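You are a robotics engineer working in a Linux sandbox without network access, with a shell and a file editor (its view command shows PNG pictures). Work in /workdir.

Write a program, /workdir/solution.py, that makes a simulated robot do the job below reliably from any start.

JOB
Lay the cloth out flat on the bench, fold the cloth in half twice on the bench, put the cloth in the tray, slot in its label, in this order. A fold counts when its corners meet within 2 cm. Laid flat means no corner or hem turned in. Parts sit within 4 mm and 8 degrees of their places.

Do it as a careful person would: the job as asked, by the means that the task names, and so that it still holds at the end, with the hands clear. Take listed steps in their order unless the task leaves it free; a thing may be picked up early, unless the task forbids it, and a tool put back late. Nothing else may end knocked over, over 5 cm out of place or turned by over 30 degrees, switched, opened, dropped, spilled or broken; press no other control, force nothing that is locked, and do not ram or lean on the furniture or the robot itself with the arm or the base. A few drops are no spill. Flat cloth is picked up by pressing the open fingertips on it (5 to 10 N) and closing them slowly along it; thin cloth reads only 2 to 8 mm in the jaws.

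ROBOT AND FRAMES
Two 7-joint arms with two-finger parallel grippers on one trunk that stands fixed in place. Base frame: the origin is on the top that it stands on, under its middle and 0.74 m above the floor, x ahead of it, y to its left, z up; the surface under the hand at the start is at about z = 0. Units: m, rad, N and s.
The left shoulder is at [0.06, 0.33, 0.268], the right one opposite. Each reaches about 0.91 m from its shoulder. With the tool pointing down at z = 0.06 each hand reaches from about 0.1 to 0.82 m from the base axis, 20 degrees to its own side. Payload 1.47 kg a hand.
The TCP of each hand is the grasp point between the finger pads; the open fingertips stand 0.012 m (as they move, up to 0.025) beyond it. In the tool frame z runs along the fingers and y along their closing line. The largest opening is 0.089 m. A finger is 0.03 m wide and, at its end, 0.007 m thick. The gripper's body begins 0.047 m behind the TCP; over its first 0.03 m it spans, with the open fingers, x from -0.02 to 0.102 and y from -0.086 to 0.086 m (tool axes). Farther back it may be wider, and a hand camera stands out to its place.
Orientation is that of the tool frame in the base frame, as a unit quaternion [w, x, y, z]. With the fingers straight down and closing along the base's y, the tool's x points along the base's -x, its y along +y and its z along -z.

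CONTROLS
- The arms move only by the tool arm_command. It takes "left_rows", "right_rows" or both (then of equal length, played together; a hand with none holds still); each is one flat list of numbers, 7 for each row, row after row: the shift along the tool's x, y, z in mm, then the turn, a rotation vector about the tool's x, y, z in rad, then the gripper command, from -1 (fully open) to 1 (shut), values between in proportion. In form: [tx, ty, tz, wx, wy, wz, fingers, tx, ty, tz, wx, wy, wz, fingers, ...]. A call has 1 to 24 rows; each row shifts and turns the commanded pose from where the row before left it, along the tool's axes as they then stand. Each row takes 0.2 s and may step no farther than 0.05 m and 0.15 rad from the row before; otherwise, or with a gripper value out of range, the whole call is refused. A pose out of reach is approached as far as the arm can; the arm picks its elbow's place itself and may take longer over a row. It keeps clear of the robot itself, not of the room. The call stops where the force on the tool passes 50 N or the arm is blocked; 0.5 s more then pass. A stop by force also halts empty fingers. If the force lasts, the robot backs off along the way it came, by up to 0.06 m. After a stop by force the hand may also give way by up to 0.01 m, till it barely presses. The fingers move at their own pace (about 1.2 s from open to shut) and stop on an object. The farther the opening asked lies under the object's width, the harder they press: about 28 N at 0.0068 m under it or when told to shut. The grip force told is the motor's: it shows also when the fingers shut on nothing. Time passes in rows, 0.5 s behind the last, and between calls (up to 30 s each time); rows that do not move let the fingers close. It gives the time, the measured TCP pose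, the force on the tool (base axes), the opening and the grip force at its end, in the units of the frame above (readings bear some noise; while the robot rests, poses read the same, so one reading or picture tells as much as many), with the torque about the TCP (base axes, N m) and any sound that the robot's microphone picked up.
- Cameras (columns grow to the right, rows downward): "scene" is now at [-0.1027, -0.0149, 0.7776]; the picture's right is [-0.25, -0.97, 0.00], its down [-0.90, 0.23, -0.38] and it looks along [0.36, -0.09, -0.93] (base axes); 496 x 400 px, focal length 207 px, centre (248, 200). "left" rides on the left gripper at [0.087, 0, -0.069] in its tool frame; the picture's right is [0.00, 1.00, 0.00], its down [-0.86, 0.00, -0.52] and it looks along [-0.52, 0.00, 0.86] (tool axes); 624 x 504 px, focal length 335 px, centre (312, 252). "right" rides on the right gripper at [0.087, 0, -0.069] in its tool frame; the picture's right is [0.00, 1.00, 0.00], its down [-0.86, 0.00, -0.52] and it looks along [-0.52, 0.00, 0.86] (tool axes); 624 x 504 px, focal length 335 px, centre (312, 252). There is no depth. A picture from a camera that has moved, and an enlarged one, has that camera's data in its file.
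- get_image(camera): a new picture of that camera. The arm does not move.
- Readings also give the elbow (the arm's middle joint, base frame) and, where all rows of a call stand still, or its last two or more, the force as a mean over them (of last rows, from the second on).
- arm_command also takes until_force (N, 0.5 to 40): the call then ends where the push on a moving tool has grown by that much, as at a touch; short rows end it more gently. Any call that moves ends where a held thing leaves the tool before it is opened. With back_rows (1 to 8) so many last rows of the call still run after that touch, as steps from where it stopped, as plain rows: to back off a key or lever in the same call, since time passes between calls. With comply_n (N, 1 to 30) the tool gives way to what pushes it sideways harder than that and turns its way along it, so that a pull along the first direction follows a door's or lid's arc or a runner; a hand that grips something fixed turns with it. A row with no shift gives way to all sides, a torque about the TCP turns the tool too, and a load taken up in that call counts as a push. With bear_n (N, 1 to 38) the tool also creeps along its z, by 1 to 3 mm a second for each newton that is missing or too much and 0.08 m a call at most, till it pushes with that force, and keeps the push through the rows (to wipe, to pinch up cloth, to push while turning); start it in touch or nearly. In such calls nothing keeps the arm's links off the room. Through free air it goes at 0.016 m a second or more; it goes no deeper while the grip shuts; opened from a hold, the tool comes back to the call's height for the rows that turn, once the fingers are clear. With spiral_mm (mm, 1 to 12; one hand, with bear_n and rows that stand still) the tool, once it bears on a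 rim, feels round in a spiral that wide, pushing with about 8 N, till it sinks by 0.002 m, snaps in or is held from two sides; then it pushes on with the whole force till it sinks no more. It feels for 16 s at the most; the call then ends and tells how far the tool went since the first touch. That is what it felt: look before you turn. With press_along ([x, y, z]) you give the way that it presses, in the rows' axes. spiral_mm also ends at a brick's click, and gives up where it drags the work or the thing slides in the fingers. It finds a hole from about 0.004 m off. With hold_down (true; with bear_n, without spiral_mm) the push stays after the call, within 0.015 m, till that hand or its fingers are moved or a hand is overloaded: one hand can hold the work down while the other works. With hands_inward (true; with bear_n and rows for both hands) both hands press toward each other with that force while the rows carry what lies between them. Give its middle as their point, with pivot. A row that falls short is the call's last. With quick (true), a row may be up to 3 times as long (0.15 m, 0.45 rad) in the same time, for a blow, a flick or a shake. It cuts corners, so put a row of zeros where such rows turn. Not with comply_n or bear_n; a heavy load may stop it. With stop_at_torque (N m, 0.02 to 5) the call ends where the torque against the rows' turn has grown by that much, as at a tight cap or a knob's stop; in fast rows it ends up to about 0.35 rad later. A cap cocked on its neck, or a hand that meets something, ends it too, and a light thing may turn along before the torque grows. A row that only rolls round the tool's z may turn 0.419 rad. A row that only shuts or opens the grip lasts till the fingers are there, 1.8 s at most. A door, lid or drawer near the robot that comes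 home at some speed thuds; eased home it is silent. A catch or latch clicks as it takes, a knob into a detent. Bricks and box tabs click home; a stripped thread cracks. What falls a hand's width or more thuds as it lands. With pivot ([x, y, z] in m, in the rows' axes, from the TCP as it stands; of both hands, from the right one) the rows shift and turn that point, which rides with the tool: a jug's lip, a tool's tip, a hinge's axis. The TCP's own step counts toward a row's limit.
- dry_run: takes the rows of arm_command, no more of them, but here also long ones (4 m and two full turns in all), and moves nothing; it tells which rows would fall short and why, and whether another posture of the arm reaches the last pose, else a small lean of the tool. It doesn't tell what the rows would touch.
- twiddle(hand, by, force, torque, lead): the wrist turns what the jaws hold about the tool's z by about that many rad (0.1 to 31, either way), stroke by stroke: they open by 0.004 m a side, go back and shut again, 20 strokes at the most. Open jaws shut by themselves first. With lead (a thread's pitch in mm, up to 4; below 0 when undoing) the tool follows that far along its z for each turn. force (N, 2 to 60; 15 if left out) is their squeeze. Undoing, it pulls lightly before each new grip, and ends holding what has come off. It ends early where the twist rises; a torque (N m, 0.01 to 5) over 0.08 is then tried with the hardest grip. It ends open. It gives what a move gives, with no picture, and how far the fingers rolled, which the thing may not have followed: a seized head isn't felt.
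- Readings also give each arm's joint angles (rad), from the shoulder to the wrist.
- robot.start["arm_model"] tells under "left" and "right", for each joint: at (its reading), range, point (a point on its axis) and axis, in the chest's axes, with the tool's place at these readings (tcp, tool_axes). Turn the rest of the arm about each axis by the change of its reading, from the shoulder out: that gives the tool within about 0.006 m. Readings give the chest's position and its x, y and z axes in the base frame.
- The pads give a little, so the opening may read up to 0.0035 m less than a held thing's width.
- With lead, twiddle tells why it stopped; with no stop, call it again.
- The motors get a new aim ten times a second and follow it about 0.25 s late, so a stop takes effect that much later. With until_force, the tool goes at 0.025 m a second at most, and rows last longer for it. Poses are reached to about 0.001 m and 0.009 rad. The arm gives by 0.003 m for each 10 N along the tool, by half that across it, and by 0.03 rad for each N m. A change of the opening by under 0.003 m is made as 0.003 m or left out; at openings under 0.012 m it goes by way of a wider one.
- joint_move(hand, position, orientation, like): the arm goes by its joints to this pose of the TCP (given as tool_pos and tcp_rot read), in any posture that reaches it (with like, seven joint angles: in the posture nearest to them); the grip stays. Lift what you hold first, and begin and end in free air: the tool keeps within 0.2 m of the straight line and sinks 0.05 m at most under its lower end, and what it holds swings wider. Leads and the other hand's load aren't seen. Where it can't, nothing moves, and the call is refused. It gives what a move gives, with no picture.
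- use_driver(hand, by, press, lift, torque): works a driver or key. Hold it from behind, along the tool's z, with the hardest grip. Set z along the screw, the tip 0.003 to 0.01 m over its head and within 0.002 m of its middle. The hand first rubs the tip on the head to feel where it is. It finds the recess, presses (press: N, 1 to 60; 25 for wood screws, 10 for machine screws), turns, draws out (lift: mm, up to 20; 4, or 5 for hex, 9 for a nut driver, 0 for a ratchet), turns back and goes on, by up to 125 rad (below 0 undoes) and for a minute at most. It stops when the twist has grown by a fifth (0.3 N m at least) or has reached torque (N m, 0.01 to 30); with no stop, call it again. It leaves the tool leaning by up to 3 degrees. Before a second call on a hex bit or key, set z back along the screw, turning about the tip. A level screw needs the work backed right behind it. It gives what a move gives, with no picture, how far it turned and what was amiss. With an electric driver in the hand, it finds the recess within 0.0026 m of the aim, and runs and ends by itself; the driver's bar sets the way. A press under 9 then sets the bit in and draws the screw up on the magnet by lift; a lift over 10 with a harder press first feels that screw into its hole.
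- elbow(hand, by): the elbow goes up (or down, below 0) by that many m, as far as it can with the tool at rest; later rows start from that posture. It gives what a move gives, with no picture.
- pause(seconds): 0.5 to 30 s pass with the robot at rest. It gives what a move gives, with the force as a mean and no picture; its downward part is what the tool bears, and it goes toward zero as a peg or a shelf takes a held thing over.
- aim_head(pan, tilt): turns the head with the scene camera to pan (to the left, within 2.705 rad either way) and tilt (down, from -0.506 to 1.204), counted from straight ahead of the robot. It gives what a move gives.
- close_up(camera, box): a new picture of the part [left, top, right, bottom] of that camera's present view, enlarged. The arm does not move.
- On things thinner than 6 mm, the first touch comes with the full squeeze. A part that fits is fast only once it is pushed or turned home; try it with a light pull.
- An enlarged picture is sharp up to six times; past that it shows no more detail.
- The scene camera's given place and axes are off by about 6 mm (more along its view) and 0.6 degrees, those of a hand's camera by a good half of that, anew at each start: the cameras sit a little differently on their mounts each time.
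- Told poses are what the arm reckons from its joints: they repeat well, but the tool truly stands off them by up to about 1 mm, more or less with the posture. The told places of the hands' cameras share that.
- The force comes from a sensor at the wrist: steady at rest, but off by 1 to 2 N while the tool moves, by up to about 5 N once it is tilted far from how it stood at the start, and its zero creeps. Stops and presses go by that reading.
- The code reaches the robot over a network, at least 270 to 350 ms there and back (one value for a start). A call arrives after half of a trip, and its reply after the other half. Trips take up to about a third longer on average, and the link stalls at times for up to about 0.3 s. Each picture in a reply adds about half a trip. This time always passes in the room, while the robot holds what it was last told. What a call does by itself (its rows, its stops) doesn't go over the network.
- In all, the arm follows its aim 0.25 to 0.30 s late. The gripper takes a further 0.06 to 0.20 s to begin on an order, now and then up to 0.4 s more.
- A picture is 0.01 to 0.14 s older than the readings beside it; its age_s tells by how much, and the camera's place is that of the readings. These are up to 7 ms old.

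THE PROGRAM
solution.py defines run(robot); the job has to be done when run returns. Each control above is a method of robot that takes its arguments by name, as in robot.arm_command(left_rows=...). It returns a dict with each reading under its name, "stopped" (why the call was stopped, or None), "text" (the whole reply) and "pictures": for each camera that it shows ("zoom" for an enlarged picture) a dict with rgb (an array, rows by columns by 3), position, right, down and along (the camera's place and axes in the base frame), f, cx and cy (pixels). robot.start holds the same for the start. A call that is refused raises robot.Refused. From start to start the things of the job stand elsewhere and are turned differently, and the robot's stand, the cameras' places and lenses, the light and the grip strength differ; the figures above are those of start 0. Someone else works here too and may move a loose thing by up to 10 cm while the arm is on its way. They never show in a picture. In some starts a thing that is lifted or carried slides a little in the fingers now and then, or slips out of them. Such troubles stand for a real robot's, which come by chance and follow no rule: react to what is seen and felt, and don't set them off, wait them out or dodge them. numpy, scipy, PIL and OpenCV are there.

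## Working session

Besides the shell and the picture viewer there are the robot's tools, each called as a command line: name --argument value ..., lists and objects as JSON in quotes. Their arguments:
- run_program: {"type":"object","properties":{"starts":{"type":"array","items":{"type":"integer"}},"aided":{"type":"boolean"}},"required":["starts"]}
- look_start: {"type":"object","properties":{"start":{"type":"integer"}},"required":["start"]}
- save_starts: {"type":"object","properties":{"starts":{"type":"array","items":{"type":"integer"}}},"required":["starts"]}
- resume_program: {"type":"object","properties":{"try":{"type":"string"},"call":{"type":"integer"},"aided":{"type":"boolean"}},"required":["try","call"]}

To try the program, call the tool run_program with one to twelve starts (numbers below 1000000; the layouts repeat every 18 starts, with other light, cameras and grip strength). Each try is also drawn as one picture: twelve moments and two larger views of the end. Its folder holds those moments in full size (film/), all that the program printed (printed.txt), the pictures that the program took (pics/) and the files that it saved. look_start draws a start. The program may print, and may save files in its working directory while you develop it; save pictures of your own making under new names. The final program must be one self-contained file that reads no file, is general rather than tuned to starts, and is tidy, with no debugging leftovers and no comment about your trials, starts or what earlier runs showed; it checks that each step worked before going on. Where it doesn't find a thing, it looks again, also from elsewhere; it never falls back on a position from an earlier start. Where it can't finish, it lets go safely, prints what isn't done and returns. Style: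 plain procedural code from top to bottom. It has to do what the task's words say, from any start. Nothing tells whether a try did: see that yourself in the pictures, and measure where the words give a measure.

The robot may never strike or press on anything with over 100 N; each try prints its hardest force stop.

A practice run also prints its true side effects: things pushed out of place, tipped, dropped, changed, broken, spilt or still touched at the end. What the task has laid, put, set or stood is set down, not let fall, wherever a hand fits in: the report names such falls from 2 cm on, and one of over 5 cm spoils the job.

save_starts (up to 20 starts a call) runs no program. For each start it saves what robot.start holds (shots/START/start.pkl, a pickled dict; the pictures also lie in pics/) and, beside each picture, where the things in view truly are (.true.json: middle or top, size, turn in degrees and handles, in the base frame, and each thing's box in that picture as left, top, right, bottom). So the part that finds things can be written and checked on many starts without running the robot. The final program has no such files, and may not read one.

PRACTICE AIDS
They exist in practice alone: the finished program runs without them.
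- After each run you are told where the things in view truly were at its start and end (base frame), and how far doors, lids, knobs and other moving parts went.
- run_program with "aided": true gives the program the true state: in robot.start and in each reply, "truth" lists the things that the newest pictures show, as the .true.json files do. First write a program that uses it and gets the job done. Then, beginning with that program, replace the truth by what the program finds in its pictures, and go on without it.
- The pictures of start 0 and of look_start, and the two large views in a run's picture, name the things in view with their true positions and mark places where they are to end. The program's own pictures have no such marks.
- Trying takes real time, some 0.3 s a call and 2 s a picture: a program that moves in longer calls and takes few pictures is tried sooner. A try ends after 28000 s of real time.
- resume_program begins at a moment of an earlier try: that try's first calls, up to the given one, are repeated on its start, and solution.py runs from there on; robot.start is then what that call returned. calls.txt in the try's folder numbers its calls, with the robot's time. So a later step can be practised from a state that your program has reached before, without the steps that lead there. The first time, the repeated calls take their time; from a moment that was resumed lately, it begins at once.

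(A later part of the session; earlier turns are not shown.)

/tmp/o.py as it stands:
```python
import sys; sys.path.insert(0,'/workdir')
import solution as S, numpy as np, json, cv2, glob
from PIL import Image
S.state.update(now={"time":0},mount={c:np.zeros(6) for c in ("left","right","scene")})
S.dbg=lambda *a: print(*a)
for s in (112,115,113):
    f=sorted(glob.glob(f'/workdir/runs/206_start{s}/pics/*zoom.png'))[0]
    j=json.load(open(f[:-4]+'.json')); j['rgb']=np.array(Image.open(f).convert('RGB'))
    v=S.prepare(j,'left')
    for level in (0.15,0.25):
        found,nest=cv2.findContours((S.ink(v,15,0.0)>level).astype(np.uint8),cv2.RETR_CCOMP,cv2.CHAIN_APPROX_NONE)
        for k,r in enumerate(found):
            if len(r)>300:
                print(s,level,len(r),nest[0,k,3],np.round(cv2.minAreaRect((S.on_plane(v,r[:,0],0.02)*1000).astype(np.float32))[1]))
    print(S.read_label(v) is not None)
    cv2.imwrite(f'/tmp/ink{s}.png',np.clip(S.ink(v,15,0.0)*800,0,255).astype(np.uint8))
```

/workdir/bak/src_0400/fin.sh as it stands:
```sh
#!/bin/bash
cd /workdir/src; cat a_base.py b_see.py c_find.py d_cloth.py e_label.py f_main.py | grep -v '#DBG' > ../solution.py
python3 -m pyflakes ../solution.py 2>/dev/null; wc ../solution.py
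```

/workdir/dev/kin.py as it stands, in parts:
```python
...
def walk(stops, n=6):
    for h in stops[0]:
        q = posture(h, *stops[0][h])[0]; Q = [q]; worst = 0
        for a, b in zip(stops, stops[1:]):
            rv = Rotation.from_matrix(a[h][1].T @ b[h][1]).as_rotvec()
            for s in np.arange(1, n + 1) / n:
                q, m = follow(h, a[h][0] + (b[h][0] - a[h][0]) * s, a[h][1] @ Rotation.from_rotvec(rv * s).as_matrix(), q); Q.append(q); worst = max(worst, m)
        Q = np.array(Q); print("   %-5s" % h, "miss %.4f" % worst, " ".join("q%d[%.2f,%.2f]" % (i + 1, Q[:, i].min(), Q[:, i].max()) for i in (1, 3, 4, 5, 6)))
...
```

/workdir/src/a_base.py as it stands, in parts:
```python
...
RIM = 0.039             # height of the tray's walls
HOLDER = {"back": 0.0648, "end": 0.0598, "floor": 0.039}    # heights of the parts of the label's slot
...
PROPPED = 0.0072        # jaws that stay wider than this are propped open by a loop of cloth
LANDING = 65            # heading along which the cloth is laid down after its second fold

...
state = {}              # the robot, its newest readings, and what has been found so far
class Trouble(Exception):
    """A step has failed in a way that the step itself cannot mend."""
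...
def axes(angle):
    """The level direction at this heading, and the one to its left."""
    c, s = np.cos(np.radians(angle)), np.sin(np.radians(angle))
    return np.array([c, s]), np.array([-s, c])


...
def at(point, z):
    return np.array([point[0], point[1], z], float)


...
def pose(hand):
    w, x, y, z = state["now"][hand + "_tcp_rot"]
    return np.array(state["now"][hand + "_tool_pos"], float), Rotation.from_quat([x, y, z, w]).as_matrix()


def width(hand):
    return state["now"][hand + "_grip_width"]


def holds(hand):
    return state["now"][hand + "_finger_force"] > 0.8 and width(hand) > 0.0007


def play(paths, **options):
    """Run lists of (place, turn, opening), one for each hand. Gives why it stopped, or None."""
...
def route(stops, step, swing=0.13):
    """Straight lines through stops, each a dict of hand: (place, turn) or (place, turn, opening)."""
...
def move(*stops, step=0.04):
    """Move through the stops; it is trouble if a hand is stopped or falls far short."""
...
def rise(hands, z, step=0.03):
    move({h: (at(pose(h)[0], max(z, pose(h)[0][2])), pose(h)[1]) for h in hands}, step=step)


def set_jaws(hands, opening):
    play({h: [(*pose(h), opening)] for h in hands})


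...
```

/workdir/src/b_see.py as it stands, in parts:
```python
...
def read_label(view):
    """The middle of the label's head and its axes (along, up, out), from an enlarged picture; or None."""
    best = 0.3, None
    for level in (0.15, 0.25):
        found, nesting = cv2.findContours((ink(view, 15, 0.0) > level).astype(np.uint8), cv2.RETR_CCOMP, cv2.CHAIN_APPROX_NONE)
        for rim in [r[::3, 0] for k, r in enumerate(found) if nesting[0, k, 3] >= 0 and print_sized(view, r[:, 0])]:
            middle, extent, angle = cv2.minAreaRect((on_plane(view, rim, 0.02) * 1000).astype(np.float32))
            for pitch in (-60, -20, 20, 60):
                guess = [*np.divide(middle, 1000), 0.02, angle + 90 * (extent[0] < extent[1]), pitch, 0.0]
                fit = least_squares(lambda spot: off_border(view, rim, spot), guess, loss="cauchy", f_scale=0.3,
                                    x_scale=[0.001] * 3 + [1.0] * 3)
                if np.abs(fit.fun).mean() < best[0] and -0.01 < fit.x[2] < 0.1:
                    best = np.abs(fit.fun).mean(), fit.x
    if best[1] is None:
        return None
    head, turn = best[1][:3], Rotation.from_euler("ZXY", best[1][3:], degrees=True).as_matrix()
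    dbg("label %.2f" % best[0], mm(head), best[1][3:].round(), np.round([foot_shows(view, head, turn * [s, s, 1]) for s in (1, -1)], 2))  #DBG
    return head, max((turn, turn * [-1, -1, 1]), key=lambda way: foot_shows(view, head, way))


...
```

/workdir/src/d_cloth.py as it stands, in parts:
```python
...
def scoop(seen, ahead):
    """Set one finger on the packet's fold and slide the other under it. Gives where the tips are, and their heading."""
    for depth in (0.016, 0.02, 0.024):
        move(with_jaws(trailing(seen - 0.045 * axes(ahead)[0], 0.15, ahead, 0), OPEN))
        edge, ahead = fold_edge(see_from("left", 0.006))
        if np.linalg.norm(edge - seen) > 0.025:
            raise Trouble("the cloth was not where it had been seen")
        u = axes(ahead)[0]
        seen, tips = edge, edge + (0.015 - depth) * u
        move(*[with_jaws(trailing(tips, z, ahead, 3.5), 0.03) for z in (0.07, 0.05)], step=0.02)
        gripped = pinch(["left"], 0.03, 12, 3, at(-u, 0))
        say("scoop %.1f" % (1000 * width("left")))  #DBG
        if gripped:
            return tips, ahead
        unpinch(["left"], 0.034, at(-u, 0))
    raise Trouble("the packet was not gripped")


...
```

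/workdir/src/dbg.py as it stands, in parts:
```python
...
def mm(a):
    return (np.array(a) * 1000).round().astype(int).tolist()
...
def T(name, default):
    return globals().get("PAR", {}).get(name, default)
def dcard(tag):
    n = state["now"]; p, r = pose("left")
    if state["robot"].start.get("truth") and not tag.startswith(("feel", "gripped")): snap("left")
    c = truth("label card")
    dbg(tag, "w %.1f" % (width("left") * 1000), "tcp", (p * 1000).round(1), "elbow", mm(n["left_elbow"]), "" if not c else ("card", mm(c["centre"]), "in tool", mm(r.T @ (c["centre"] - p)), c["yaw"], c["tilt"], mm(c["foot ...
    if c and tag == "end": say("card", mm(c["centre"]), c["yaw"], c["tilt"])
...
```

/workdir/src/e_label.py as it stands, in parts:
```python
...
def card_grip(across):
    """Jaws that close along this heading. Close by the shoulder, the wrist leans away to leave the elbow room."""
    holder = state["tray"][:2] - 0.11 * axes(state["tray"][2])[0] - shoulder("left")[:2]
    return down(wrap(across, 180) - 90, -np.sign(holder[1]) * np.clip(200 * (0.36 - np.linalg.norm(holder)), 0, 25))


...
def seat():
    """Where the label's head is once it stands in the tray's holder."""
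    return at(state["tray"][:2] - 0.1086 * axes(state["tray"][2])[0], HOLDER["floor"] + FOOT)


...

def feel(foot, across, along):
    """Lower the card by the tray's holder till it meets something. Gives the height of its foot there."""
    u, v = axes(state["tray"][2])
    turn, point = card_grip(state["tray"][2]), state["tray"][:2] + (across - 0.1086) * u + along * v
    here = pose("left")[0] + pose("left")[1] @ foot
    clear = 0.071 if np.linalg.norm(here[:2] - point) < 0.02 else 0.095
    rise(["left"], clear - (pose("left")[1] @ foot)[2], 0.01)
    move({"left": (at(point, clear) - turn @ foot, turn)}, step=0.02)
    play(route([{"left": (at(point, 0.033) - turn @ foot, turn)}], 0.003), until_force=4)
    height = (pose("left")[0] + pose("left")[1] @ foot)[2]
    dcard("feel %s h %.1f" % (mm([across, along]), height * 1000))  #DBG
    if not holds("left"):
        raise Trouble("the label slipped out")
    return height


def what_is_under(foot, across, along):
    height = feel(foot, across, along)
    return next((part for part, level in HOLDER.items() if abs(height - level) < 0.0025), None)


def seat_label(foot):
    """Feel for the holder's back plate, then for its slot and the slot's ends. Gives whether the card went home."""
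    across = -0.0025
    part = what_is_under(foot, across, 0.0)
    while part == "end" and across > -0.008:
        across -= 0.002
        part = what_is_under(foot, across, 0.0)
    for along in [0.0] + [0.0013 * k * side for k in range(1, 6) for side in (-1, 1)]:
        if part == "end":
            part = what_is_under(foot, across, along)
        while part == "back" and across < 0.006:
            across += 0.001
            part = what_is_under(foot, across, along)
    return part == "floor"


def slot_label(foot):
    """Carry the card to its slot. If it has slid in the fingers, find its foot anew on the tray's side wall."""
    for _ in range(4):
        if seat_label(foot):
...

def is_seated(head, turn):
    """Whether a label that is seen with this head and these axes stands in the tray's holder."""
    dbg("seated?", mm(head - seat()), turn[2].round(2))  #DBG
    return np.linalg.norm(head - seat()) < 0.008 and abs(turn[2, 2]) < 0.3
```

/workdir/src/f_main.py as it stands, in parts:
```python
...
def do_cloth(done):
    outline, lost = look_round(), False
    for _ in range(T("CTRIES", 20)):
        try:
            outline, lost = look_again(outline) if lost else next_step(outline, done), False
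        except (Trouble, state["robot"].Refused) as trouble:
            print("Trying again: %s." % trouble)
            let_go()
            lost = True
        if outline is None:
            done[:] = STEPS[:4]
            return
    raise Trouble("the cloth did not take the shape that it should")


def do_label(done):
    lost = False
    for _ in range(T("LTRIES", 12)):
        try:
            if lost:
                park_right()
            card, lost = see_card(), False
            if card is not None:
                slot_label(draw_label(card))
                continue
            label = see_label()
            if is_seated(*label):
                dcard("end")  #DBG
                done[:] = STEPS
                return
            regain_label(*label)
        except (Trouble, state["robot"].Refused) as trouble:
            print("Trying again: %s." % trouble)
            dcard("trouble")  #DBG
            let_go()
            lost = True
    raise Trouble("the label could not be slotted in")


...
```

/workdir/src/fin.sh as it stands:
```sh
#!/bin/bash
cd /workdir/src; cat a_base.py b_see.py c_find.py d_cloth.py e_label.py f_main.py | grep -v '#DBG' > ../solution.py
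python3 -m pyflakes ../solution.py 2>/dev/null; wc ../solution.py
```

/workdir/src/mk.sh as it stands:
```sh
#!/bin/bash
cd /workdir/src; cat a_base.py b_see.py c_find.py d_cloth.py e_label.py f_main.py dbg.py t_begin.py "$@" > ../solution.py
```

```bash
cd /workdir/src; python3 - <<'E'
s=open('d_cloth.py').read()
s=s.replace('''    for depth in (0.016, 0.02, 0.024):''','''    for depth in (0.018, 0.02, 0.022, 0.02, 0.024):''')
s=s.replace('''        if gripped:
            return tips, ahead
''','''        if gripped and (width("left") > ONE_FOLD or depth > 0.023):
            return tips, ahead
        print("Trying again: the fingers did not catch the whole fold.")
''')
open('d_cloth.py','w').write(s)
s=open('a_base.py').read()
s=s.replace('''LANDING = 65 ''','''ONE_FOLD = 0.0026       # jaws that shut closer than this hold only the outer layer of the packet
LANDING = 65 ''')
open('a_base.py','w').write(s)
s=open('b_see.py').read()
s=s.replace("for level in (0.15, 0.25):","for level in (0.08, 0.15, 0.25):")
open('b_see.py','w').write(s)
s=open('f_main.py').read()
s=s.replace('range(T("CTRIES", 20))','range(14)').replace('range(T("LTRIES", 12))','range(9)')
open('f_main.py','w').write(s)
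s=open('e_label.py').read()
i=s.index('def feel('); j=s.index('def is_seated')
s=s[:i]+'''def feel(foot, across, along):
    """Lower the card by the tray's holder till it meets something. Gives the height of its foot there."""
    u, v = axes(state["tray"][2])
    turn, point = card_grip(state["tray"][2]), state["tray"][:2] + (across - 0.1086) * u + along * v
    place, now = pose("left")
    here = place + now @ foot
    clear = 0.075 if np.linalg.norm(here[:2] - point) < 0.02 else 0.095
    move({"left": (place + [0, 0, max(clear - here[2], 0.0)], now)}, {"left": (at(point, clear) - turn @ foot, turn)}, step=0.015)
    play(route([{"left": (at(point, 0.033) - turn @ foot, turn)}], 0.003), until_force=4)
    height = (pose("left")[0] + pose("left")[1] @ foot)[2]
    dcard("feel %s h %.1f" % (mm([across, along]), height * 1000))  #DBG
    if not holds("left"):
        raise Trouble("the label slipped out")
    return height


def what_is_under(foot, across, along):
    """The part of the holder that the card meets, or None. If it has slid down in the fingers, `foot` is corrected."""
    height = feel(foot, across, along)
    if height > HOLDER["back"] + 0.002:
        foot += pose("left")[1].T @ [0, 0, HOLDER["back"] - height]
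    return next((part for part, slack in (("back", 0.0025), ("end", 0.006), ("floor", 0.0018)) if height > HOLDER[part] - slack), None)


def seat_label(foot, across):
    """Feel for the holder's back plate, then for its slot and the slot's ends. Gives whether the card went home."""
    part = what_is_under(foot, across, 0.0)
    while part == "end" and across > -0.008:
        across -= 0.002
        part = what_is_under(foot, across, 0.0)
    for along in [0.0] + [0.0013 * k * side for k in range(1, 6) for side in (-1, 1)]:
        if part == "end":
            part = what_is_under(foot, across, along)
        while part == "back" and across < 0.008:
            across += 0.001
            part = what_is_under(foot, across, along)
    return part == "floor"


def slot_label(foot):
    """Carry the card to its slot. After a miss, find its foot anew on the tray's side wall and begin elsewhere."""
    for across in (-0.002, 0.002, -0.006, -0.002):
        if seat_label(foot, across):
            set_jaws(["left"], 0.02)
            rise(["left"], 0.14, 0.015)
            return
        foot += pose("left")[1].T @ [0, 0, RIM - feel(foot, 0.04, -0.108)]
    raise Trouble("the label did not go into its slot")


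'''+s[j:]
open('e_label.py','w').write(s)
E
./pp.sh t_lab.py 'PAR=dict()'; cat t_lab.py; cd /workdir; sed -i 's/for level in (0.15,0.25)/for level in ()/' /tmp/o.py; python3 /tmp/o.py; grep -h "feel" runs/206_start11[3468]/log.txt | cut -c1-120 | head -40
```

```text
def run(robot):
    resume(robot)
    park_left(); find_tray([state["tray"][:2]])
    print(is_in_tray())
    do_label([])
label 0.15 [265, 14, 66] [91. 90. -1.] [ 0.05 -0.45]
True
label 0.07 [272, 12, 76] [52. 90. 37.] [-0.02 -0.44]
True
label 0.10 [270, 13, 69] [ 112. -271.  -22.] [-0.02 -0.38]
True
[218] feel [-2, 0] h 65.1 w 1.6 tcp [268.   10.3 119.1] elbow [56, 309, 565] ('card', [268, 9, 91], 'in tool', [1, 0, 28
[222] feel [-2, 0] h 64.8 w 1.6 tcp [269.3  10.8 118.8] elbow [58, 309, 565] ('card', [269, 10, 91], 'in tool', [1, 0, 2
[228] feel [0, 0] h 38.9 w 1.6 tcp [270.5  10.8  92.9] elbow [74, 297, 563] ('card', [270, 10, 65], 'in tool', [1, 0, 28
[291] feel [-2, 0] h 65.1 w 1.6 tcp [268.6   9.7 119.2] elbow [55, 308, 565] ('card', [268, 9, 91], 'in tool', [1, 1, 28
[294] feel [-2, 0] h 65.4 w 1.6 tcp [270.3   9.6 119.5] elbow [58, 306, 565] ('card', [270, 9, 92], 'in tool', [1, 0, 27
[298] feel [0, 0] h 65.1 w 1.6 tcp [270.3  10.5 119.2] elbow [57, 307, 565] ('card', [270, 10, 91], 'in tool', [0, 0, 28
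[303] feel [0, 0] h 59.6 w 1.6 tcp [272.   10.2 113.7] elbow [61, 305, 565] ('card', [272, 10, 86], 'in tool', [0, 0, 28
[309] feel [0, -1] h 39.1 w 1.6 tcp [271.9   9.4  93.2] elbow [75, 295, 563] ('card', [272, 8, 65], 'in tool', [1, 0, 28
[336] feel [-2, 0] h 36.1 w 1.7 tcp [264.4   9.1  89.6] elbow [79, 299, 564] ('card', [264, 8, 63], 'in tool', [1, 1, 27
[345] feel [40, -108] h 43.6 w 1.7 tcp [307.7 -98.6  97.1] elbow [128, 224, 538] ('card', [308, -100, 65], 'in tool', [1
[354] feel [-2, 0] h 32.3 w 1.7 tcp [265.5   9.4  90.4] elbow [78, 299, 564] ('card', [265, 9, 59], 'in tool', [0, 0, 31
[364] feel [40, -108] h 39.1 w 1.7 tcp [307.3 -97.6  97.2] elbow [131, 227, 538] ('card', [307, -99, 65], 'in tool', [1,
[373] feel [-2, 0] h 34.1 w 1.7 tcp [265.2   9.2  92.3] elbow [77, 299, 564] ('card', [265, 9, 54], 'in tool', [0, 0, 38
[382] feel [40, -108] h 45.9 w 1.7 tcp [307.1 -99.4 104.1] elbow [132, 229, 539] ('card', [307, -100, 65], 'in tool', [1
[391] feel [-2, 0] h 33.5 w 1.7 tcp [265.2   9.2  98.6] elbow [73, 302, 564] ('card', [265, 9, 60], 'in tool', [0, 0, 39
[400] feel [40, -108] h 38.8 w 1.7 tcp [307.3 -98.2 103.9] elbow [134, 232, 539] ('card', [307, -99, 65], 'in tool', [1,
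[471] feel [-2, 0] h 36.0 w 1.7 tcp [265.3   9.2  89.5] elbow [79, 299, 564] ('card', [265, 8, 61], 'in tool', [1, 0, 29
[480] feel [40, -108] h 40.5 w 1.7 tcp [307.5 -97.2  94. ] elbow [129, 223, 537] ('card', [308, -98, 65], 'in tool', [1,
[489] feel [-2, 0] h 34.5 w 1.7 tcp [266.    9.5  89.5] elbow [79, 298, 563] ('card', [266, 9, 61], 'in tool', [1, 0, 28
[499] feel [40, -108] h 39.0 w 1.7 tcp [307.1 -99.   94. ] elbow [132, 224, 537] ('card', [307, -100, 65], 'in tool', [1
[508] feel [-2, 0] h 34.4 w 1.7 tcp [265.4   9.4  89.4] elbow [77, 298, 563] ('card', [265, 9, 59], 'in tool', [0, 1, 30
[517] feel [40, -108] h 45.1 w 1.7 tcp [307.6 -99.4 100.1] elbow [134, 228, 538] ('card', [307, -100, 65], 'in tool', [1
[525] feel [-2, 0] h 65.0 w 1.7 tcp [266.3   9.4 126.1] elbow [59, 316, 565] ('card', [266, 9, 91], 'in tool', [0, 0, 35
[529] feel [-2, 0] h 65.0 w 1.7 tcp [265.9   9.5 126.1] elbow [59, 316, 565] ('card', [266, 9, 91], 'in tool', [0, 0, 35
[533] feel [0, 0] h 65.1 w 1.7 tcp [268.2   9.2 126.2] elbow [60, 315, 565] ('card', [268, 9, 91], 'in tool', [0, 0, 35]
[536] feel [0, 0] h 70.9 w 1.7 tcp [268.8   8.6 132. ] elbow [59, 316, 565] ('card', [268, 8, 92], 'in tool', [1, 1, 40]
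[544] feel [40, -108] h 44.7 w 1.7 tcp [307.5 -99.1 105.8] elbow [134, 233, 539] ('card', [307, -100, 65], 'in tool', [1
[257] feel [-2, 0] h 72.8 w 1.7 tcp [268.6  12.2 126.4] elbow [53, 313, 565] ('card', [268, 11, 92], 'in tool', [1, 1, 3
[265] feel [40, -108] h 46.3 w 1.7 tcp [310.7 -96.3  99.9] elbow [146, 237, 537] ('card', [310, -98, 65], 'in tool', [2,
[273] feel [-2, 0] h 65.6 w 1.7 tcp [268.7  11.  126.5] elbow [52, 311, 565] ('card', [269, 10, 92], 'in tool', [1, 0, 3
[277] feel [-2, 0] h 65.2 w 1.7 tcp [269.7  11.5 126.1] elbow [53, 311, 565] ('card', [269, 10, 92], 'in tool', [1, 0, 3
[283] feel [0, 0] h 39.6 w 1.7 tcp [271.6  11.7 100.5] elbow [69, 300, 564] ('card', [271, 10, 66], 'in tool', [2, 1, 34
```

```bash
cd /workdir/src; python3 - <<'E'
s=open('e_label.py').read()
s=s.replace('''    return np.linalg.norm(head - seat()) < 0.008 and abs(turn[2, 2]) < 0.3''','''    off = head - seat()
    return np.linalg.norm(off[:2]) < 0.011 and -0.016 < off[2] < 0.009 and abs(turn[2, 2]) < 0.3''')
open('e_label.py','w').write(s)
E
./fin.sh; cd ..; grep -nE '\bT\(|dbg|say\(|mm\(|truth|KeyError' solution.py; python3 - <<'E'
import ast,builtins
src=open('/workdir/solution.py').read(); t=ast.parse(src)
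names={n.id for n in ast.walk(t) if isinstance(n,ast.Name) and isinstance(n.ctx,ast.Load)}
defs={n.name for n in ast.walk(t) if isinstance(n,(ast.FunctionDef,ast.ClassDef))}
stores={n.id for n in ast.walk(t) if isinstance(n,ast.Name) and isinstance(n.ctx,ast.Store)}|{a.arg for n in ast.walk(t) if isinstance(n,ast.arguments) for a in n.args+([n.vararg] if n.vararg else [])+([n.kwarg] if n.kwarg else [])}
imps={(a.asname or a.name) for n in ast.walk(t) if isinstance(n,(ast.Import,ast.ImportFrom)) for a in n.names}
print("undefined",names-defs-stores-imps-set(dir(builtins))); print("unused",(defs|imps|{x for x in stores if x.isupper()})-names)
E
sed -n '/^def first_fold/,/^def put_in_tray/p' solution.py
```

```text
 1101  6397 49488 ../solution.py
undefined {'trouble'}
unused {'run'}
def first_fold(outline):
    """Hang the cloth by two corners, lay its lower half down, and bring the corners onto the other two."""
    top, turned, half = hang(outline)
    middle, ahead = lay_lower_half(top, turned, half)
    for short in (0.07, 0.03, 0.0):
        if short < 0.07:
            middle, _, ahead = far_corners(turned)
        u = axes(ahead)[0]
        middle, ahead = middle - (short + 0.003) * u, ahead - 2.5 * (short < 0.05)
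        move(pair(middle, TIPS + max(0.01, 0.004 + 0.7 * short), ahead, half), step=0.012)
    set_corners_down(middle, ahead, half)
    return see_cloth(middle - 0.07 * u, 0.28)


def turn_strip(outline):
    """Press on the middle of the folded strip and turn it till it points ahead."""
    quad = corners(outline)
    middle, ahead = quad.mean(0), heading(quad[1] - quad[0]) - 90
    move({"right": (at(middle, 0.10), down(ahead), 0.07)}, {"right": (at(middle, 0.04), down(ahead))})
    touch("right", -0.005)
    goal = work_place() + [0.02, 0.06]
    drag("right", [(middle + [0.02, 0], 90 - ahead), (goal, 90 - ahead)], 0.015)
    rise(["right"], 0.10)
    return see_cloth(goal, 0.28)


def grip_middle(outline, opening):
    """Pinch up a ridge across the middle of the strip. Gives where the hands stand."""
    quad = corners(outline)
    middle, ahead = quad.mean(0), heading(quad[1] - quad[2])
    u, v = axes(ahead)
    move({"right": (*pair(middle, 0.115, ahead, 0.085, 90, 12)["right"], 0.06)})
    move(with_jaws(pair(middle, 0.115, ahead, 0.055, 90, 12), 0.06))
    left, right = see_from("left", 0.003), see_from("right", 0.005)
    far, near = corner(left, u, v), corner(left, -u, v)
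    origin = (far + near) / 2
    if np.linalg.norm(origin - quad[1:3].mean(0)) > 0.025:
        raise Trouble("the cloth was not where it had been seen")
    u, v = axes(heading(far - near))
    ends = (origin + (reach(left, origin, v) - 0.022) * v,
            origin - (reach(right, origin, -v) - 0.016) * v + 0.0025 * u)
    middle, half, ahead = np.mean(ends, 0), np.linalg.norm(ends[0] - ends[1]) / 2, heading(ends[0] - ends[1]) - 90
    move(*[with_jaws(pair(middle, z, ahead, half, 90, (4, 11)), opening) for z in (0.07, 0.042)], step=0.02)
    pinch(BOTH, opening, 12, 4)
    return middle, ahead, half_apart() - 0.001


def second_fold(outline):
    """Lift the strip by its middle, so that its ends hang together, and lay it down."""
    for opening in (0.056, 0.06, 0.058, 0.062, 0.066):
        middle, ahead, half = grip_middle(outline, opening)
        if all(holds(hand) and width(hand) < PROPPED for hand in BOTH):
            break
        unpinch(BOTH, opening + 0.01)
    else:
        raise Trouble("the middle of the strip could not be gripped")
    move(*[pair(middle, z, ahead, half, 90, (4, 11)) for z in (0.05, 0.185)], step=0.015)
    if not all(map(holds, BOTH)):
        raise Trouble("the cloth slipped out")
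    u, tilt = axes(LANDING)[0], 42
    end = np.array([0.41, min(state["tray"][1] - 0.27, -0.10)])
    way, turn = end - 0.16 * u - middle, LANDING - ahead
    move(*[pair(middle + way * share, 0.185 - 0.01 * share, ahead + turn * share, half, 90, (8, 14), tilt * part)
           for share, part in ((0.2, 0.6), (0.6, 1.0), (1.0, 1.0))], step=0.015)
    aside = 0.015 * axes(LANDING)[1]
    move(*[pair(end - short * u + aside * (short < 0.1), z, LANDING, half, 90, (8, 14), tilt)
           for short, z in ((0.145, 0.135), (0.06, 0.09), (0.022, 0.06), (0.0, 0.044))], step=0.012)
    end = end + aside
    play({h: [(*pose(h), 0.016)] * 3 for h in BOTH})
    move(*[pair(end + 0.025 * u, z, LANDING, half, 90, (8, 14), tilt) for z in (0.063, 0.14)], step=0.015)
    swing_to("left", *overlook("left", state["tray"][:2] + [0.03, 0], 0.25))
    swing_to("right", *overlook("right", end - 0.065 * u, 0.25))
    return see_cloth(end - 0.065 * u, 0.25)


# ---------------------------------------------------------------- into the tray

def trailing(tips, z, way, tilt):
    """The left hand over a place for its tips, its jaws closing along the heading `way`, its wrist tilted that way."""
    return {"left": (at(tips + TIPS * np.sin(np.radians(tilt)) * axes(way)[0], z), down(way - 90, 0, -tilt))}


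def fold_edge(outline):
    """The middle of the packet's folded edge, and the heading that this edge faces."""
    quad = corners(outline, LANDING)
    ahead = heading(quad[1] - quad[0]) - 90
    u = axes(ahead)[0]
    origin = quad[:2].mean(0) - 0.05 * u
    return origin + reach(outline, origin, u) * u, ahead


def scoop(seen, ahead):
    """Set one finger on the packet's fold and slide the other under it. Gives where the tips are, and their heading."""
    for depth in (0.018, 0.02, 0.022, 0.02, 0.024):
        move(with_jaws(trailing(seen - 0.045 * axes(ahead)[0], 0.15, ahead, 0), OPEN))
        edge, ahead = fold_edge(see_from("left", 0.006))
        if np.linalg.norm(edge - seen) > 0.025:
            raise Trouble("the cloth was not where it had been seen")
        u = axes(ahead)[0]
        seen, tips = edge, edge + (0.015 - depth) * u
        move(*[with_jaws(trailing(tips, z, ahead, 3.5), 0.03) for z in (0.07, 0.05)], step=0.02)
        gripped = pinch(["left"], 0.03, 12, 3, at(-u, 0))
        if gripped and (width("left") > ONE_FOLD or depth > 0.023):
            return tips, ahead
        print("Trying again: the fingers did not catch the whole fold.")
        unpinch(["left"], 0.034, at(-u, 0))
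    raise Trouble("the packet was not gripped")


def put_in_tray(outline):
```

```bash
cd /workdir; wc -l solution.py; python3 -c "import ast;ast.parse(open('solution.py').read())"; ls src; ls | tail -20
```

```text
1101 solution.py
a_base.py
b_see.py
c_find.py
d_cloth.py
dbg.py
e_label.py
f_main.py
fin.sh
mk.sh
off.py
old_d_cloth.txt
pp.sh
t_all.py
t_begin.py
t_c.py
t_c2.py
t_c3.py
t_c4.py
t_c5.py
t_c6.py
t_c7.py
t_cloth.py
t_cyc.py
t_d.py
t_drop.py
t_e1.py
t_f.py
t_flat.py
t_g.py
t_h.py
t_j.py
t_l.py
t_lab.py
t_lab0.py
t_lab1.py
t_lab2.py
t_land.py
t_none.py
t_p.py
t_pat.py
t_pick.py
t_q.py
t_r.py
t_ridge.py
t_s.py
t_s2.py
t_s3.py
t_sc.py
t_square.py
t_t.py
t_two.py
t_u.py
t_w.py
t_x.py
__pycache__
bak
dev
pics
runs
shots
solution.py
src
start0
```

run_program --starts '[188,189,190,191,192,193,194,195,196,197,198,201]'

```text
start 188: the program ran to its end; ended at 263 s after 117 calls; force stops 0; side effects: none; picture: runs/214_start188/film.png
truly, at the start (base frame, m): cloth middle [0.24, -0.714, 0.006], its own corners [[0.379, -0.815, 0.003], [0.378, -0.607, 0.005], [0.088, -0.636, 0.001], [0.103, -0.774, 0.001]], 59% lying open; bench top [0.225, -0.22, 0.0], turned 90.0 degrees; tray top [0.38, 0.01, 0.014], turned 90.0 degrees; label card middle [0.55, -0.03, 0.035], turned 90.0 degrees; fabric project board middle [0.42, 0.01, 0.012], turned 90.0 degrees; tray middle [0.38, 0.01, 0.037], turned 90.0 degrees
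truly, at the end (base frame, m): cloth middle [0.38, 0.018, 0.018], its own corners [[0.305, -0.05, 0.015], [0.315, -0.049, 0.018], [0.301, -0.053, 0.018], [0.306, -0.049, 0.016]], 27% lying open; bench top [0.225, -0.22, 0.0], turned 90.0 degrees; tray top [0.381, 0.01, 0.014], turned 90.0 degrees; label card middle [0.271, 0.009, 0.065], turned 90.0 degrees; tray middle [0.38, 0.01, 0.037], turned 90.0 degrees; fabric project board middle [0.42, 0.01, 0.012], turned 90.0 degrees

start 189: the program ran to its end; ended at 457 s after 242 calls; force stops 0; side effects: none; picture: runs/214_start189/film.png
truly, at the start (base frame, m): cloth middle [0.208, -0.737, 0.006], its own corners [[0.337, -0.85, 0.003], [0.354, -0.642, 0.005], [0.063, -0.646, 0.001], [0.066, -0.785, 0.001]], 60% lying open; bench top [0.225, -0.22, 0.0], turned 90.0 degrees; tray top [0.38, 0.01, 0.014], turned 90.0 degrees; label card middle [0.55, -0.03, 0.035], turned 90.0 degrees; tray middle [0.38, 0.01, 0.037], turned 90.0 degrees; fabric project board middle [0.42, 0.01, 0.012], turned 90.0 degrees
truly, at the end (base frame, m): cloth middle [0.375, 0.019, 0.018], its own corners [[0.301, -0.046, 0.015], [0.295, -0.032, 0.018], [0.291, -0.049, 0.017], [0.304, -0.044, 0.016]], 27% lying open; bench top [0.225, -0.22, 0.0], turned 90.0 degrees; tray top [0.379, 0.01, 0.014], turned 90.0 degrees; label card middle [0.271, 0.01, 0.065], turned 90.0 degrees; tray middle [0.378, 0.01, 0.037], turned 90.0 degrees; fabric project board middle [0.419, 0.01, 0.012], turned 90.0 degrees
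Trying again: the fingers did not catch the whole fold.
Trying again: the fingers did not catch the whole fold.
Trying again: the left hand did not get there (stopped in row 6 (left hand): the held thing left the tool; the commanded pose is now the measured one).
Trying again: the label was not gripped.

start 190: the program ran to its end; ended at 276 s after 125 calls; force stops 0; side effects: none; picture: runs/214_start190/film.png
truly, at the start (base frame, m): cloth middle [0.184, -0.716, 0.006], its own corners [[0.318, -0.822, 0.003], [0.325, -0.614, 0.005], [0.035, -0.633, 0.001], [0.044, -0.772, 0.001]], 60% lying open; bench top [0.225, -0.22, 0.0], turned 90.0 degrees; tray top [0.38, 0.01, 0.014], turned 90.0 degrees; label card middle [0.55, -0.03, 0.035], turned 90.0 degrees; tray middle [0.38, 0.01, 0.037], turned 90.0 degrees; fabric project board middle [0.42, 0.01, 0.012], turned 90.0 degrees
truly, at the end (base frame, m): cloth middle [0.379, 0.018, 0.018], its own corners [[0.311, -0.053, 0.015], [0.313, -0.046, 0.019], [0.307, -0.058, 0.015], [0.313, -0.055, 0.015]], 27% lying open; bench top [0.225, -0.22, 0.0], turned 90.0 degrees; tray top [0.377, 0.01, 0.014], turned 90.0 degrees; label card middle [0.268, 0.01, 0.065], turned 90.0 degrees; tray middle [0.377, 0.01, 0.037], turned 90.0 degrees; fabric project board middle [0.418, 0.01, 0.012], turned 90.0 degrees
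Trying again: the fingers did not catch the whole fold.
Trying again: the left hand did not get there (stopped in row 5 (left hand): the held thing left the tool; the commanded pose is now the measured one).

start 191: the program ran to its end; ended at 253 s after 109 calls; force stops 0; side effects: none; picture: runs/214_start191/film.png
truly, at the start (base frame, m): cloth middle [0.179, -0.651, 0.006], its own corners [[0.299, -0.772, 0.003], [0.332, -0.567, 0.005], [0.042, -0.549, 0.001], [0.033, -0.686, 0.001]], 60% lying open; bench top [0.225, -0.22, 0.0], turned 90.0 degrees; tray top [0.38, 0.01, 0.014], turned 90.0 degrees; label card middle [0.55, -0.03, 0.035], turned 90.0 degrees; tray middle [0.38, 0.01, 0.037], turned 90.0 degrees; fabric project board middle [0.42, 0.01, 0.012], turned 90.0 degrees
truly, at the end (base frame, m): cloth middle [0.382, 0.016, 0.017], its own corners [[0.309, -0.054, 0.015], [0.316, -0.054, 0.018], [0.304, -0.055, 0.017], [0.31, -0.052, 0.016]], 27% lying open; bench top [0.225, -0.22, 0.0], turned 90.0 degrees; tray top [0.38, 0.01, 0.014], turned 90.0 degrees; label card middle [0.27, 0.01, 0.065], turned 91.0 degrees; tray middle [0.379, 0.01, 0.037], turned 90.0 degrees; fabric project board middle [0.42, 0.01, 0.012], turned 90.0 degrees

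start 192: the program ran to its end; ended at 323 s after 153 calls; force stops 0; side effects: none; picture: runs/214_start192/film.png
truly, at the start (base frame, m): cloth middle [0.183, -0.711, 0.006], its own corners [[0.309, -0.827, 0.003], [0.331, -0.62, 0.005], [0.041, -0.617, 0.001], [0.04, -0.755, 0.001]], 60% lying open; bench top [0.225, -0.22, 0.0], turned 90.0 degrees; tray top [0.38, 0.01, 0.014], turned 90.0 degrees; label card middle [0.55, -0.03, 0.035], turned 90.0 degrees; tray middle [0.38, 0.01, 0.037], turned 90.0 degrees; fabric project board middle [0.42, 0.01, 0.012], turned 90.0 degrees
truly, at the end (base frame, m): cloth middle [0.382, 0.012, 0.019], its own corners [[0.312, -0.057, 0.015], [0.305, -0.035, 0.018], [0.308, -0.068, 0.018], [0.318, -0.059, 0.015]], 27% lying open; bench top [0.225, -0.22, 0.0], turned 90.0 degrees; tray top [0.379, 0.01, 0.014], turned 90.0 degrees; label card middle [0.269, 0.009, 0.065], turned 90.0 degrees; tray middle [0.378, 0.01, 0.037], turned 90.0 degrees; fabric project board middle [0.419, 0.01, 0.012], turned 90.0 degrees
Trying again: the fingers did not catch the whole fold.
Trying again: the fingers did not catch the whole fold.
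Trying again: the fingers did not catch the whole fold.
Trying again: the fingers did not catch the whole fold.

start 193: the program ran to its end; ended at 272 s after 121 calls; force stops 0; side effects: none; picture: runs/214_start193/film.png
truly, at the start (base frame, m): cloth middle [0.228, -0.731, 0.006], its own corners [[0.337, -0.863, 0.003], [0.387, -0.66, 0.005], [0.101, -0.62, 0.001], [0.08, -0.756, 0.001]], 60% lying open; bench top [0.225, -0.22, 0.0], turned 90.0 degrees; tray top [0.38, 0.01, 0.014], turned 90.0 degrees; label card middle [0.55, -0.03, 0.035], turned 90.0 degrees; tray middle [0.38, 0.01, 0.037], turned 90.0 degrees; fabric project board middle [0.42, 0.01, 0.012], turned 90.0 degrees
truly, at the end (base frame, m): cloth middle [0.376, 0.015, 0.018], its own corners [[0.303, -0.054, 0.015], [0.31, -0.045, 0.018], [0.303, -0.057, 0.018], [0.305, -0.056, 0.015]], 26% lying open; bench top [0.225, -0.22, 0.0], turned 90.0 degrees; tray top [0.38, 0.01, 0.014], turned 90.0 degrees; label card middle [0.27, 0.01, 0.065], turned 90.0 degrees; tray middle [0.38, 0.01, 0.037], turned 90.0 degrees; fabric project board middle [0.42, 0.01, 0.012], turned 90.0 degrees

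start 194: the program ran to its end; ended at 289 s after 124 calls; force stops 0; side effects: none; picture: runs/214_start194/film.png
truly, at the start (base frame, m): cloth middle [0.193, -0.7, 0.006], its own corners [[0.328, -0.806, 0.003], [0.333, -0.597, 0.005], [0.043, -0.617, 0.001], [0.054, -0.755, 0.001]], 59% lying open; bench top [0.225, -0.22, 0.0], turned 90.0 degrees; tray top [0.38, 0.01, 0.014], turned 90.0 degrees; label card middle [0.55, -0.03, 0.035], turned 90.0 degrees; tray middle [0.38, 0.01, 0.037], turned 90.0 degrees; fabric project board middle [0.42, 0.01, 0.012], turned 90.0 degrees
truly, at the end (base frame, m): cloth middle [0.382, 0.015, 0.018], its own corners [[0.308, -0.053, 0.015], [0.316, -0.049, 0.018], [0.304, -0.055, 0.017], [0.312, -0.053, 0.016]], 27% lying open; bench top [0.225, -0.22, 0.0], turned 90.0 degrees; tray top [0.381, 0.01, 0.014], turned 90.0 degrees; label card middle [0.273, 0.009, 0.065], turned 90.0 degrees; tray middle [0.381, 0.01, 0.037], turned 90.0 degrees; fabric project board middle [0.421, 0.01, 0.012], turned 90.0 degrees

start 195: the program ran to its end; ended at 274 s after 122 calls; force stops 0; side effects: none; picture: runs/214_start195/film.png
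truly, at the start (base frame, m): cloth middle [0.222, -0.624, 0.006], its own corners [[0.36, -0.726, 0.003], [0.36, -0.518, 0.005], [0.071, -0.545, 0.001], [0.084, -0.682, 0.001]], 60% lying open; bench top [0.225, -0.22, 0.0], turned 90.0 degrees; tray top [0.38, 0.01, 0.014], turned 90.0 degrees; label card middle [0.55, -0.03, 0.035], turned 90.0 degrees; fabric project board middle [0.42, 0.01, 0.012], turned 90.0 degrees; tray middle [0.38, 0.01, 0.037], turned 90.0 degrees
truly, at the end (base frame, m): cloth middle [0.377, 0.02, 0.018], its own corners [[0.304, -0.049, 0.015], [0.313, -0.036, 0.018], [0.299, -0.054, 0.015], [0.306, -0.053, 0.015]], 27% lying open; bench top [0.225, -0.22, 0.0], turned 90.0 degrees; tray top [0.38, 0.01, 0.014], turned 90.0 degrees; label card middle [0.27, 0.01, 0.065], turned 90.0 degrees; tray middle [0.38, 0.01, 0.037], turned 90.0 degrees; fabric project board middle [0.42, 0.01, 0.012], turned 90.0 degrees

start 196: the program ran to its end; ended at 263 s after 120 calls; force stops 0; side effects: none; picture: runs/214_start196/film.png
truly, at the start (base frame, m): cloth middle [0.205, -0.676, 0.006], its own corners [[0.342, -0.778, 0.003], [0.343, -0.57, 0.005], [0.054, -0.597, 0.001], [0.067, -0.734, 0.001]], 59% lying open; bench top [0.225, -0.22, 0.0], turned 90.0 degrees; tray top [0.38, 0.01, 0.014], turned 90.0 degrees; label card middle [0.55, -0.03, 0.035], turned 90.0 degrees; tray middle [0.38, 0.01, 0.037], turned 90.0 degrees; fabric project board middle [0.42, 0.01, 0.012], turned 90.0 degrees
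truly, at the end (base frame, m): cloth middle [0.377, 0.017, 0.019], its own corners [[0.303, -0.05, 0.015], [0.317, -0.044, 0.018], [0.293, -0.051, 0.016], [0.306, -0.048, 0.016]], 26% lying open; bench top [0.225, -0.22, 0.0], turned 90.0 degrees; tray top [0.38, 0.01, 0.014], turned 90.0 degrees; label card middle [0.271, 0.01, 0.065], turned 90.0 degrees; tray middle [0.38, 0.01, 0.037], turned 90.0 degrees; fabric project board middle [0.42, 0.01, 0.012], turned 90.0 degrees
Trying again: the fingers did not catch the whole fold.

start 197: the program ran to its end; ended at 238 s after 105 calls; force stops 0; side effects: none; picture: runs/214_start197/film.png
truly, at the start (base frame, m): cloth middle [0.229, -0.706, 0.006], its own corners [[0.383, -0.78, 0.003], [0.343, -0.575, 0.005], [0.065, -0.658, 0.001], [0.105, -0.789, 0.001]], 59% lying open; bench top [0.225, -0.22, 0.0], turned 90.0 degrees; tray top [0.38, 0.01, 0.014], turned 90.0 degrees; label card middle [0.55, -0.03, 0.035], turned 90.0 degrees; tray middle [0.38, 0.01, 0.037], turned 90.0 degrees; fabric project board middle [0.42, 0.01, 0.012], turned 90.0 degrees
truly, at the end (base frame, m): cloth middle [0.378, 0.009, 0.018], its own corners [[0.308, -0.06, 0.015], [0.306, -0.052, 0.018], [0.302, -0.07, 0.018], [0.312, -0.061, 0.015]], 27% lying open; bench top [0.225, -0.22, 0.0], turned 90.0 degrees; tray top [0.379, 0.01, 0.014], turned 90.0 degrees; label card middle [0.271, 0.01, 0.065], turned 90.0 degrees; tray middle [0.378, 0.01, 0.037], turned 90.0 degrees; fabric project board middle [0.419, 0.01, 0.012], turned 90.0 degrees

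start 198: the program ran to its end; ended at 281 s after 121 calls; force stops 0; side effects: none; picture: runs/214_start198/film.png
truly, at the start (base frame, m): cloth middle [0.198, -0.669, 0.006], its own corners [[0.308, -0.799, 0.003], [0.356, -0.597, 0.005], [0.068, -0.557, 0.001], [0.05, -0.694, 0.001]], 60% lying open; bench top [0.225, -0.22, 0.0], turned 90.0 degrees; tray top [0.38, 0.01, 0.014], turned 90.0 degrees; label card middle [0.55, -0.03, 0.035], turned 90.0 degrees; tray middle [0.38, 0.01, 0.037], turned 90.0 degrees; fabric project board middle [0.42, 0.01, 0.012], turned 90.0 degrees
truly, at the end (base frame, m): cloth middle [0.383, 0.022, 0.018], its own corners [[0.312, -0.049, 0.015], [0.32, -0.043, 0.018], [0.31, -0.054, 0.017], [0.314, -0.05, 0.015]], 26% lying open; bench top [0.225, -0.22, 0.0], turned 90.0 degrees; tray top [0.38, 0.01, 0.014], turned 90.0 degrees; label card middle [0.27, 0.01, 0.065], turned 90.0 degrees; tray middle [0.38, 0.01, 0.037], turned 90.0 degrees; fabric project board middle [0.42, 0.01, 0.012], turned 90.0 degrees

start 201: the program ran to its end; ended at 435 s after 189 calls; force stops 0; side effects: none; picture: runs/214_start201/film.png
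truly, at the start (base frame, m): cloth middle [0.294, -0.287, 0.006], its own corners [[0.414, -0.409, 0.003], [0.447, -0.204, 0.005], [0.157, -0.186, 0.001], [0.149, -0.324, 0.001]], 60% lying open; bench top [0.225, 0.18, 0.0], turned 90.0 degrees; tray top [0.38, 0.41, 0.014], turned 90.0 degrees; label card middle [0.55, 0.37, 0.035], turned 90.0 degrees; tray middle [0.38, 0.41, 0.037], turned 90.0 degrees; fabric project board middle [0.42, 0.41, 0.012], turned 90.0 degrees
truly, at the end (base frame, m): cloth middle [0.384, 0.415, 0.018], its own corners [[0.32, 0.341, 0.015], [0.309, 0.356, 0.016], [0.31, 0.335, 0.015], [0.332, 0.336, 0.015]], 28% lying open; bench top [0.225, 0.18, 0.0], turned 90.0 degrees; tray top [0.38, 0.41, 0.014], turned 90.0 degrees; label card middle [0.272, 0.411, 0.065], turned 90.0 degrees; tray middle [0.38, 0.41, 0.037], turned 90.0 degrees; fabric project board middle [0.42, 0.41, 0.012], turned 90.0 degrees
Trying again: the fingers did not catch the whole fold.
Trying again: the fingers did not catch the whole fold.
```

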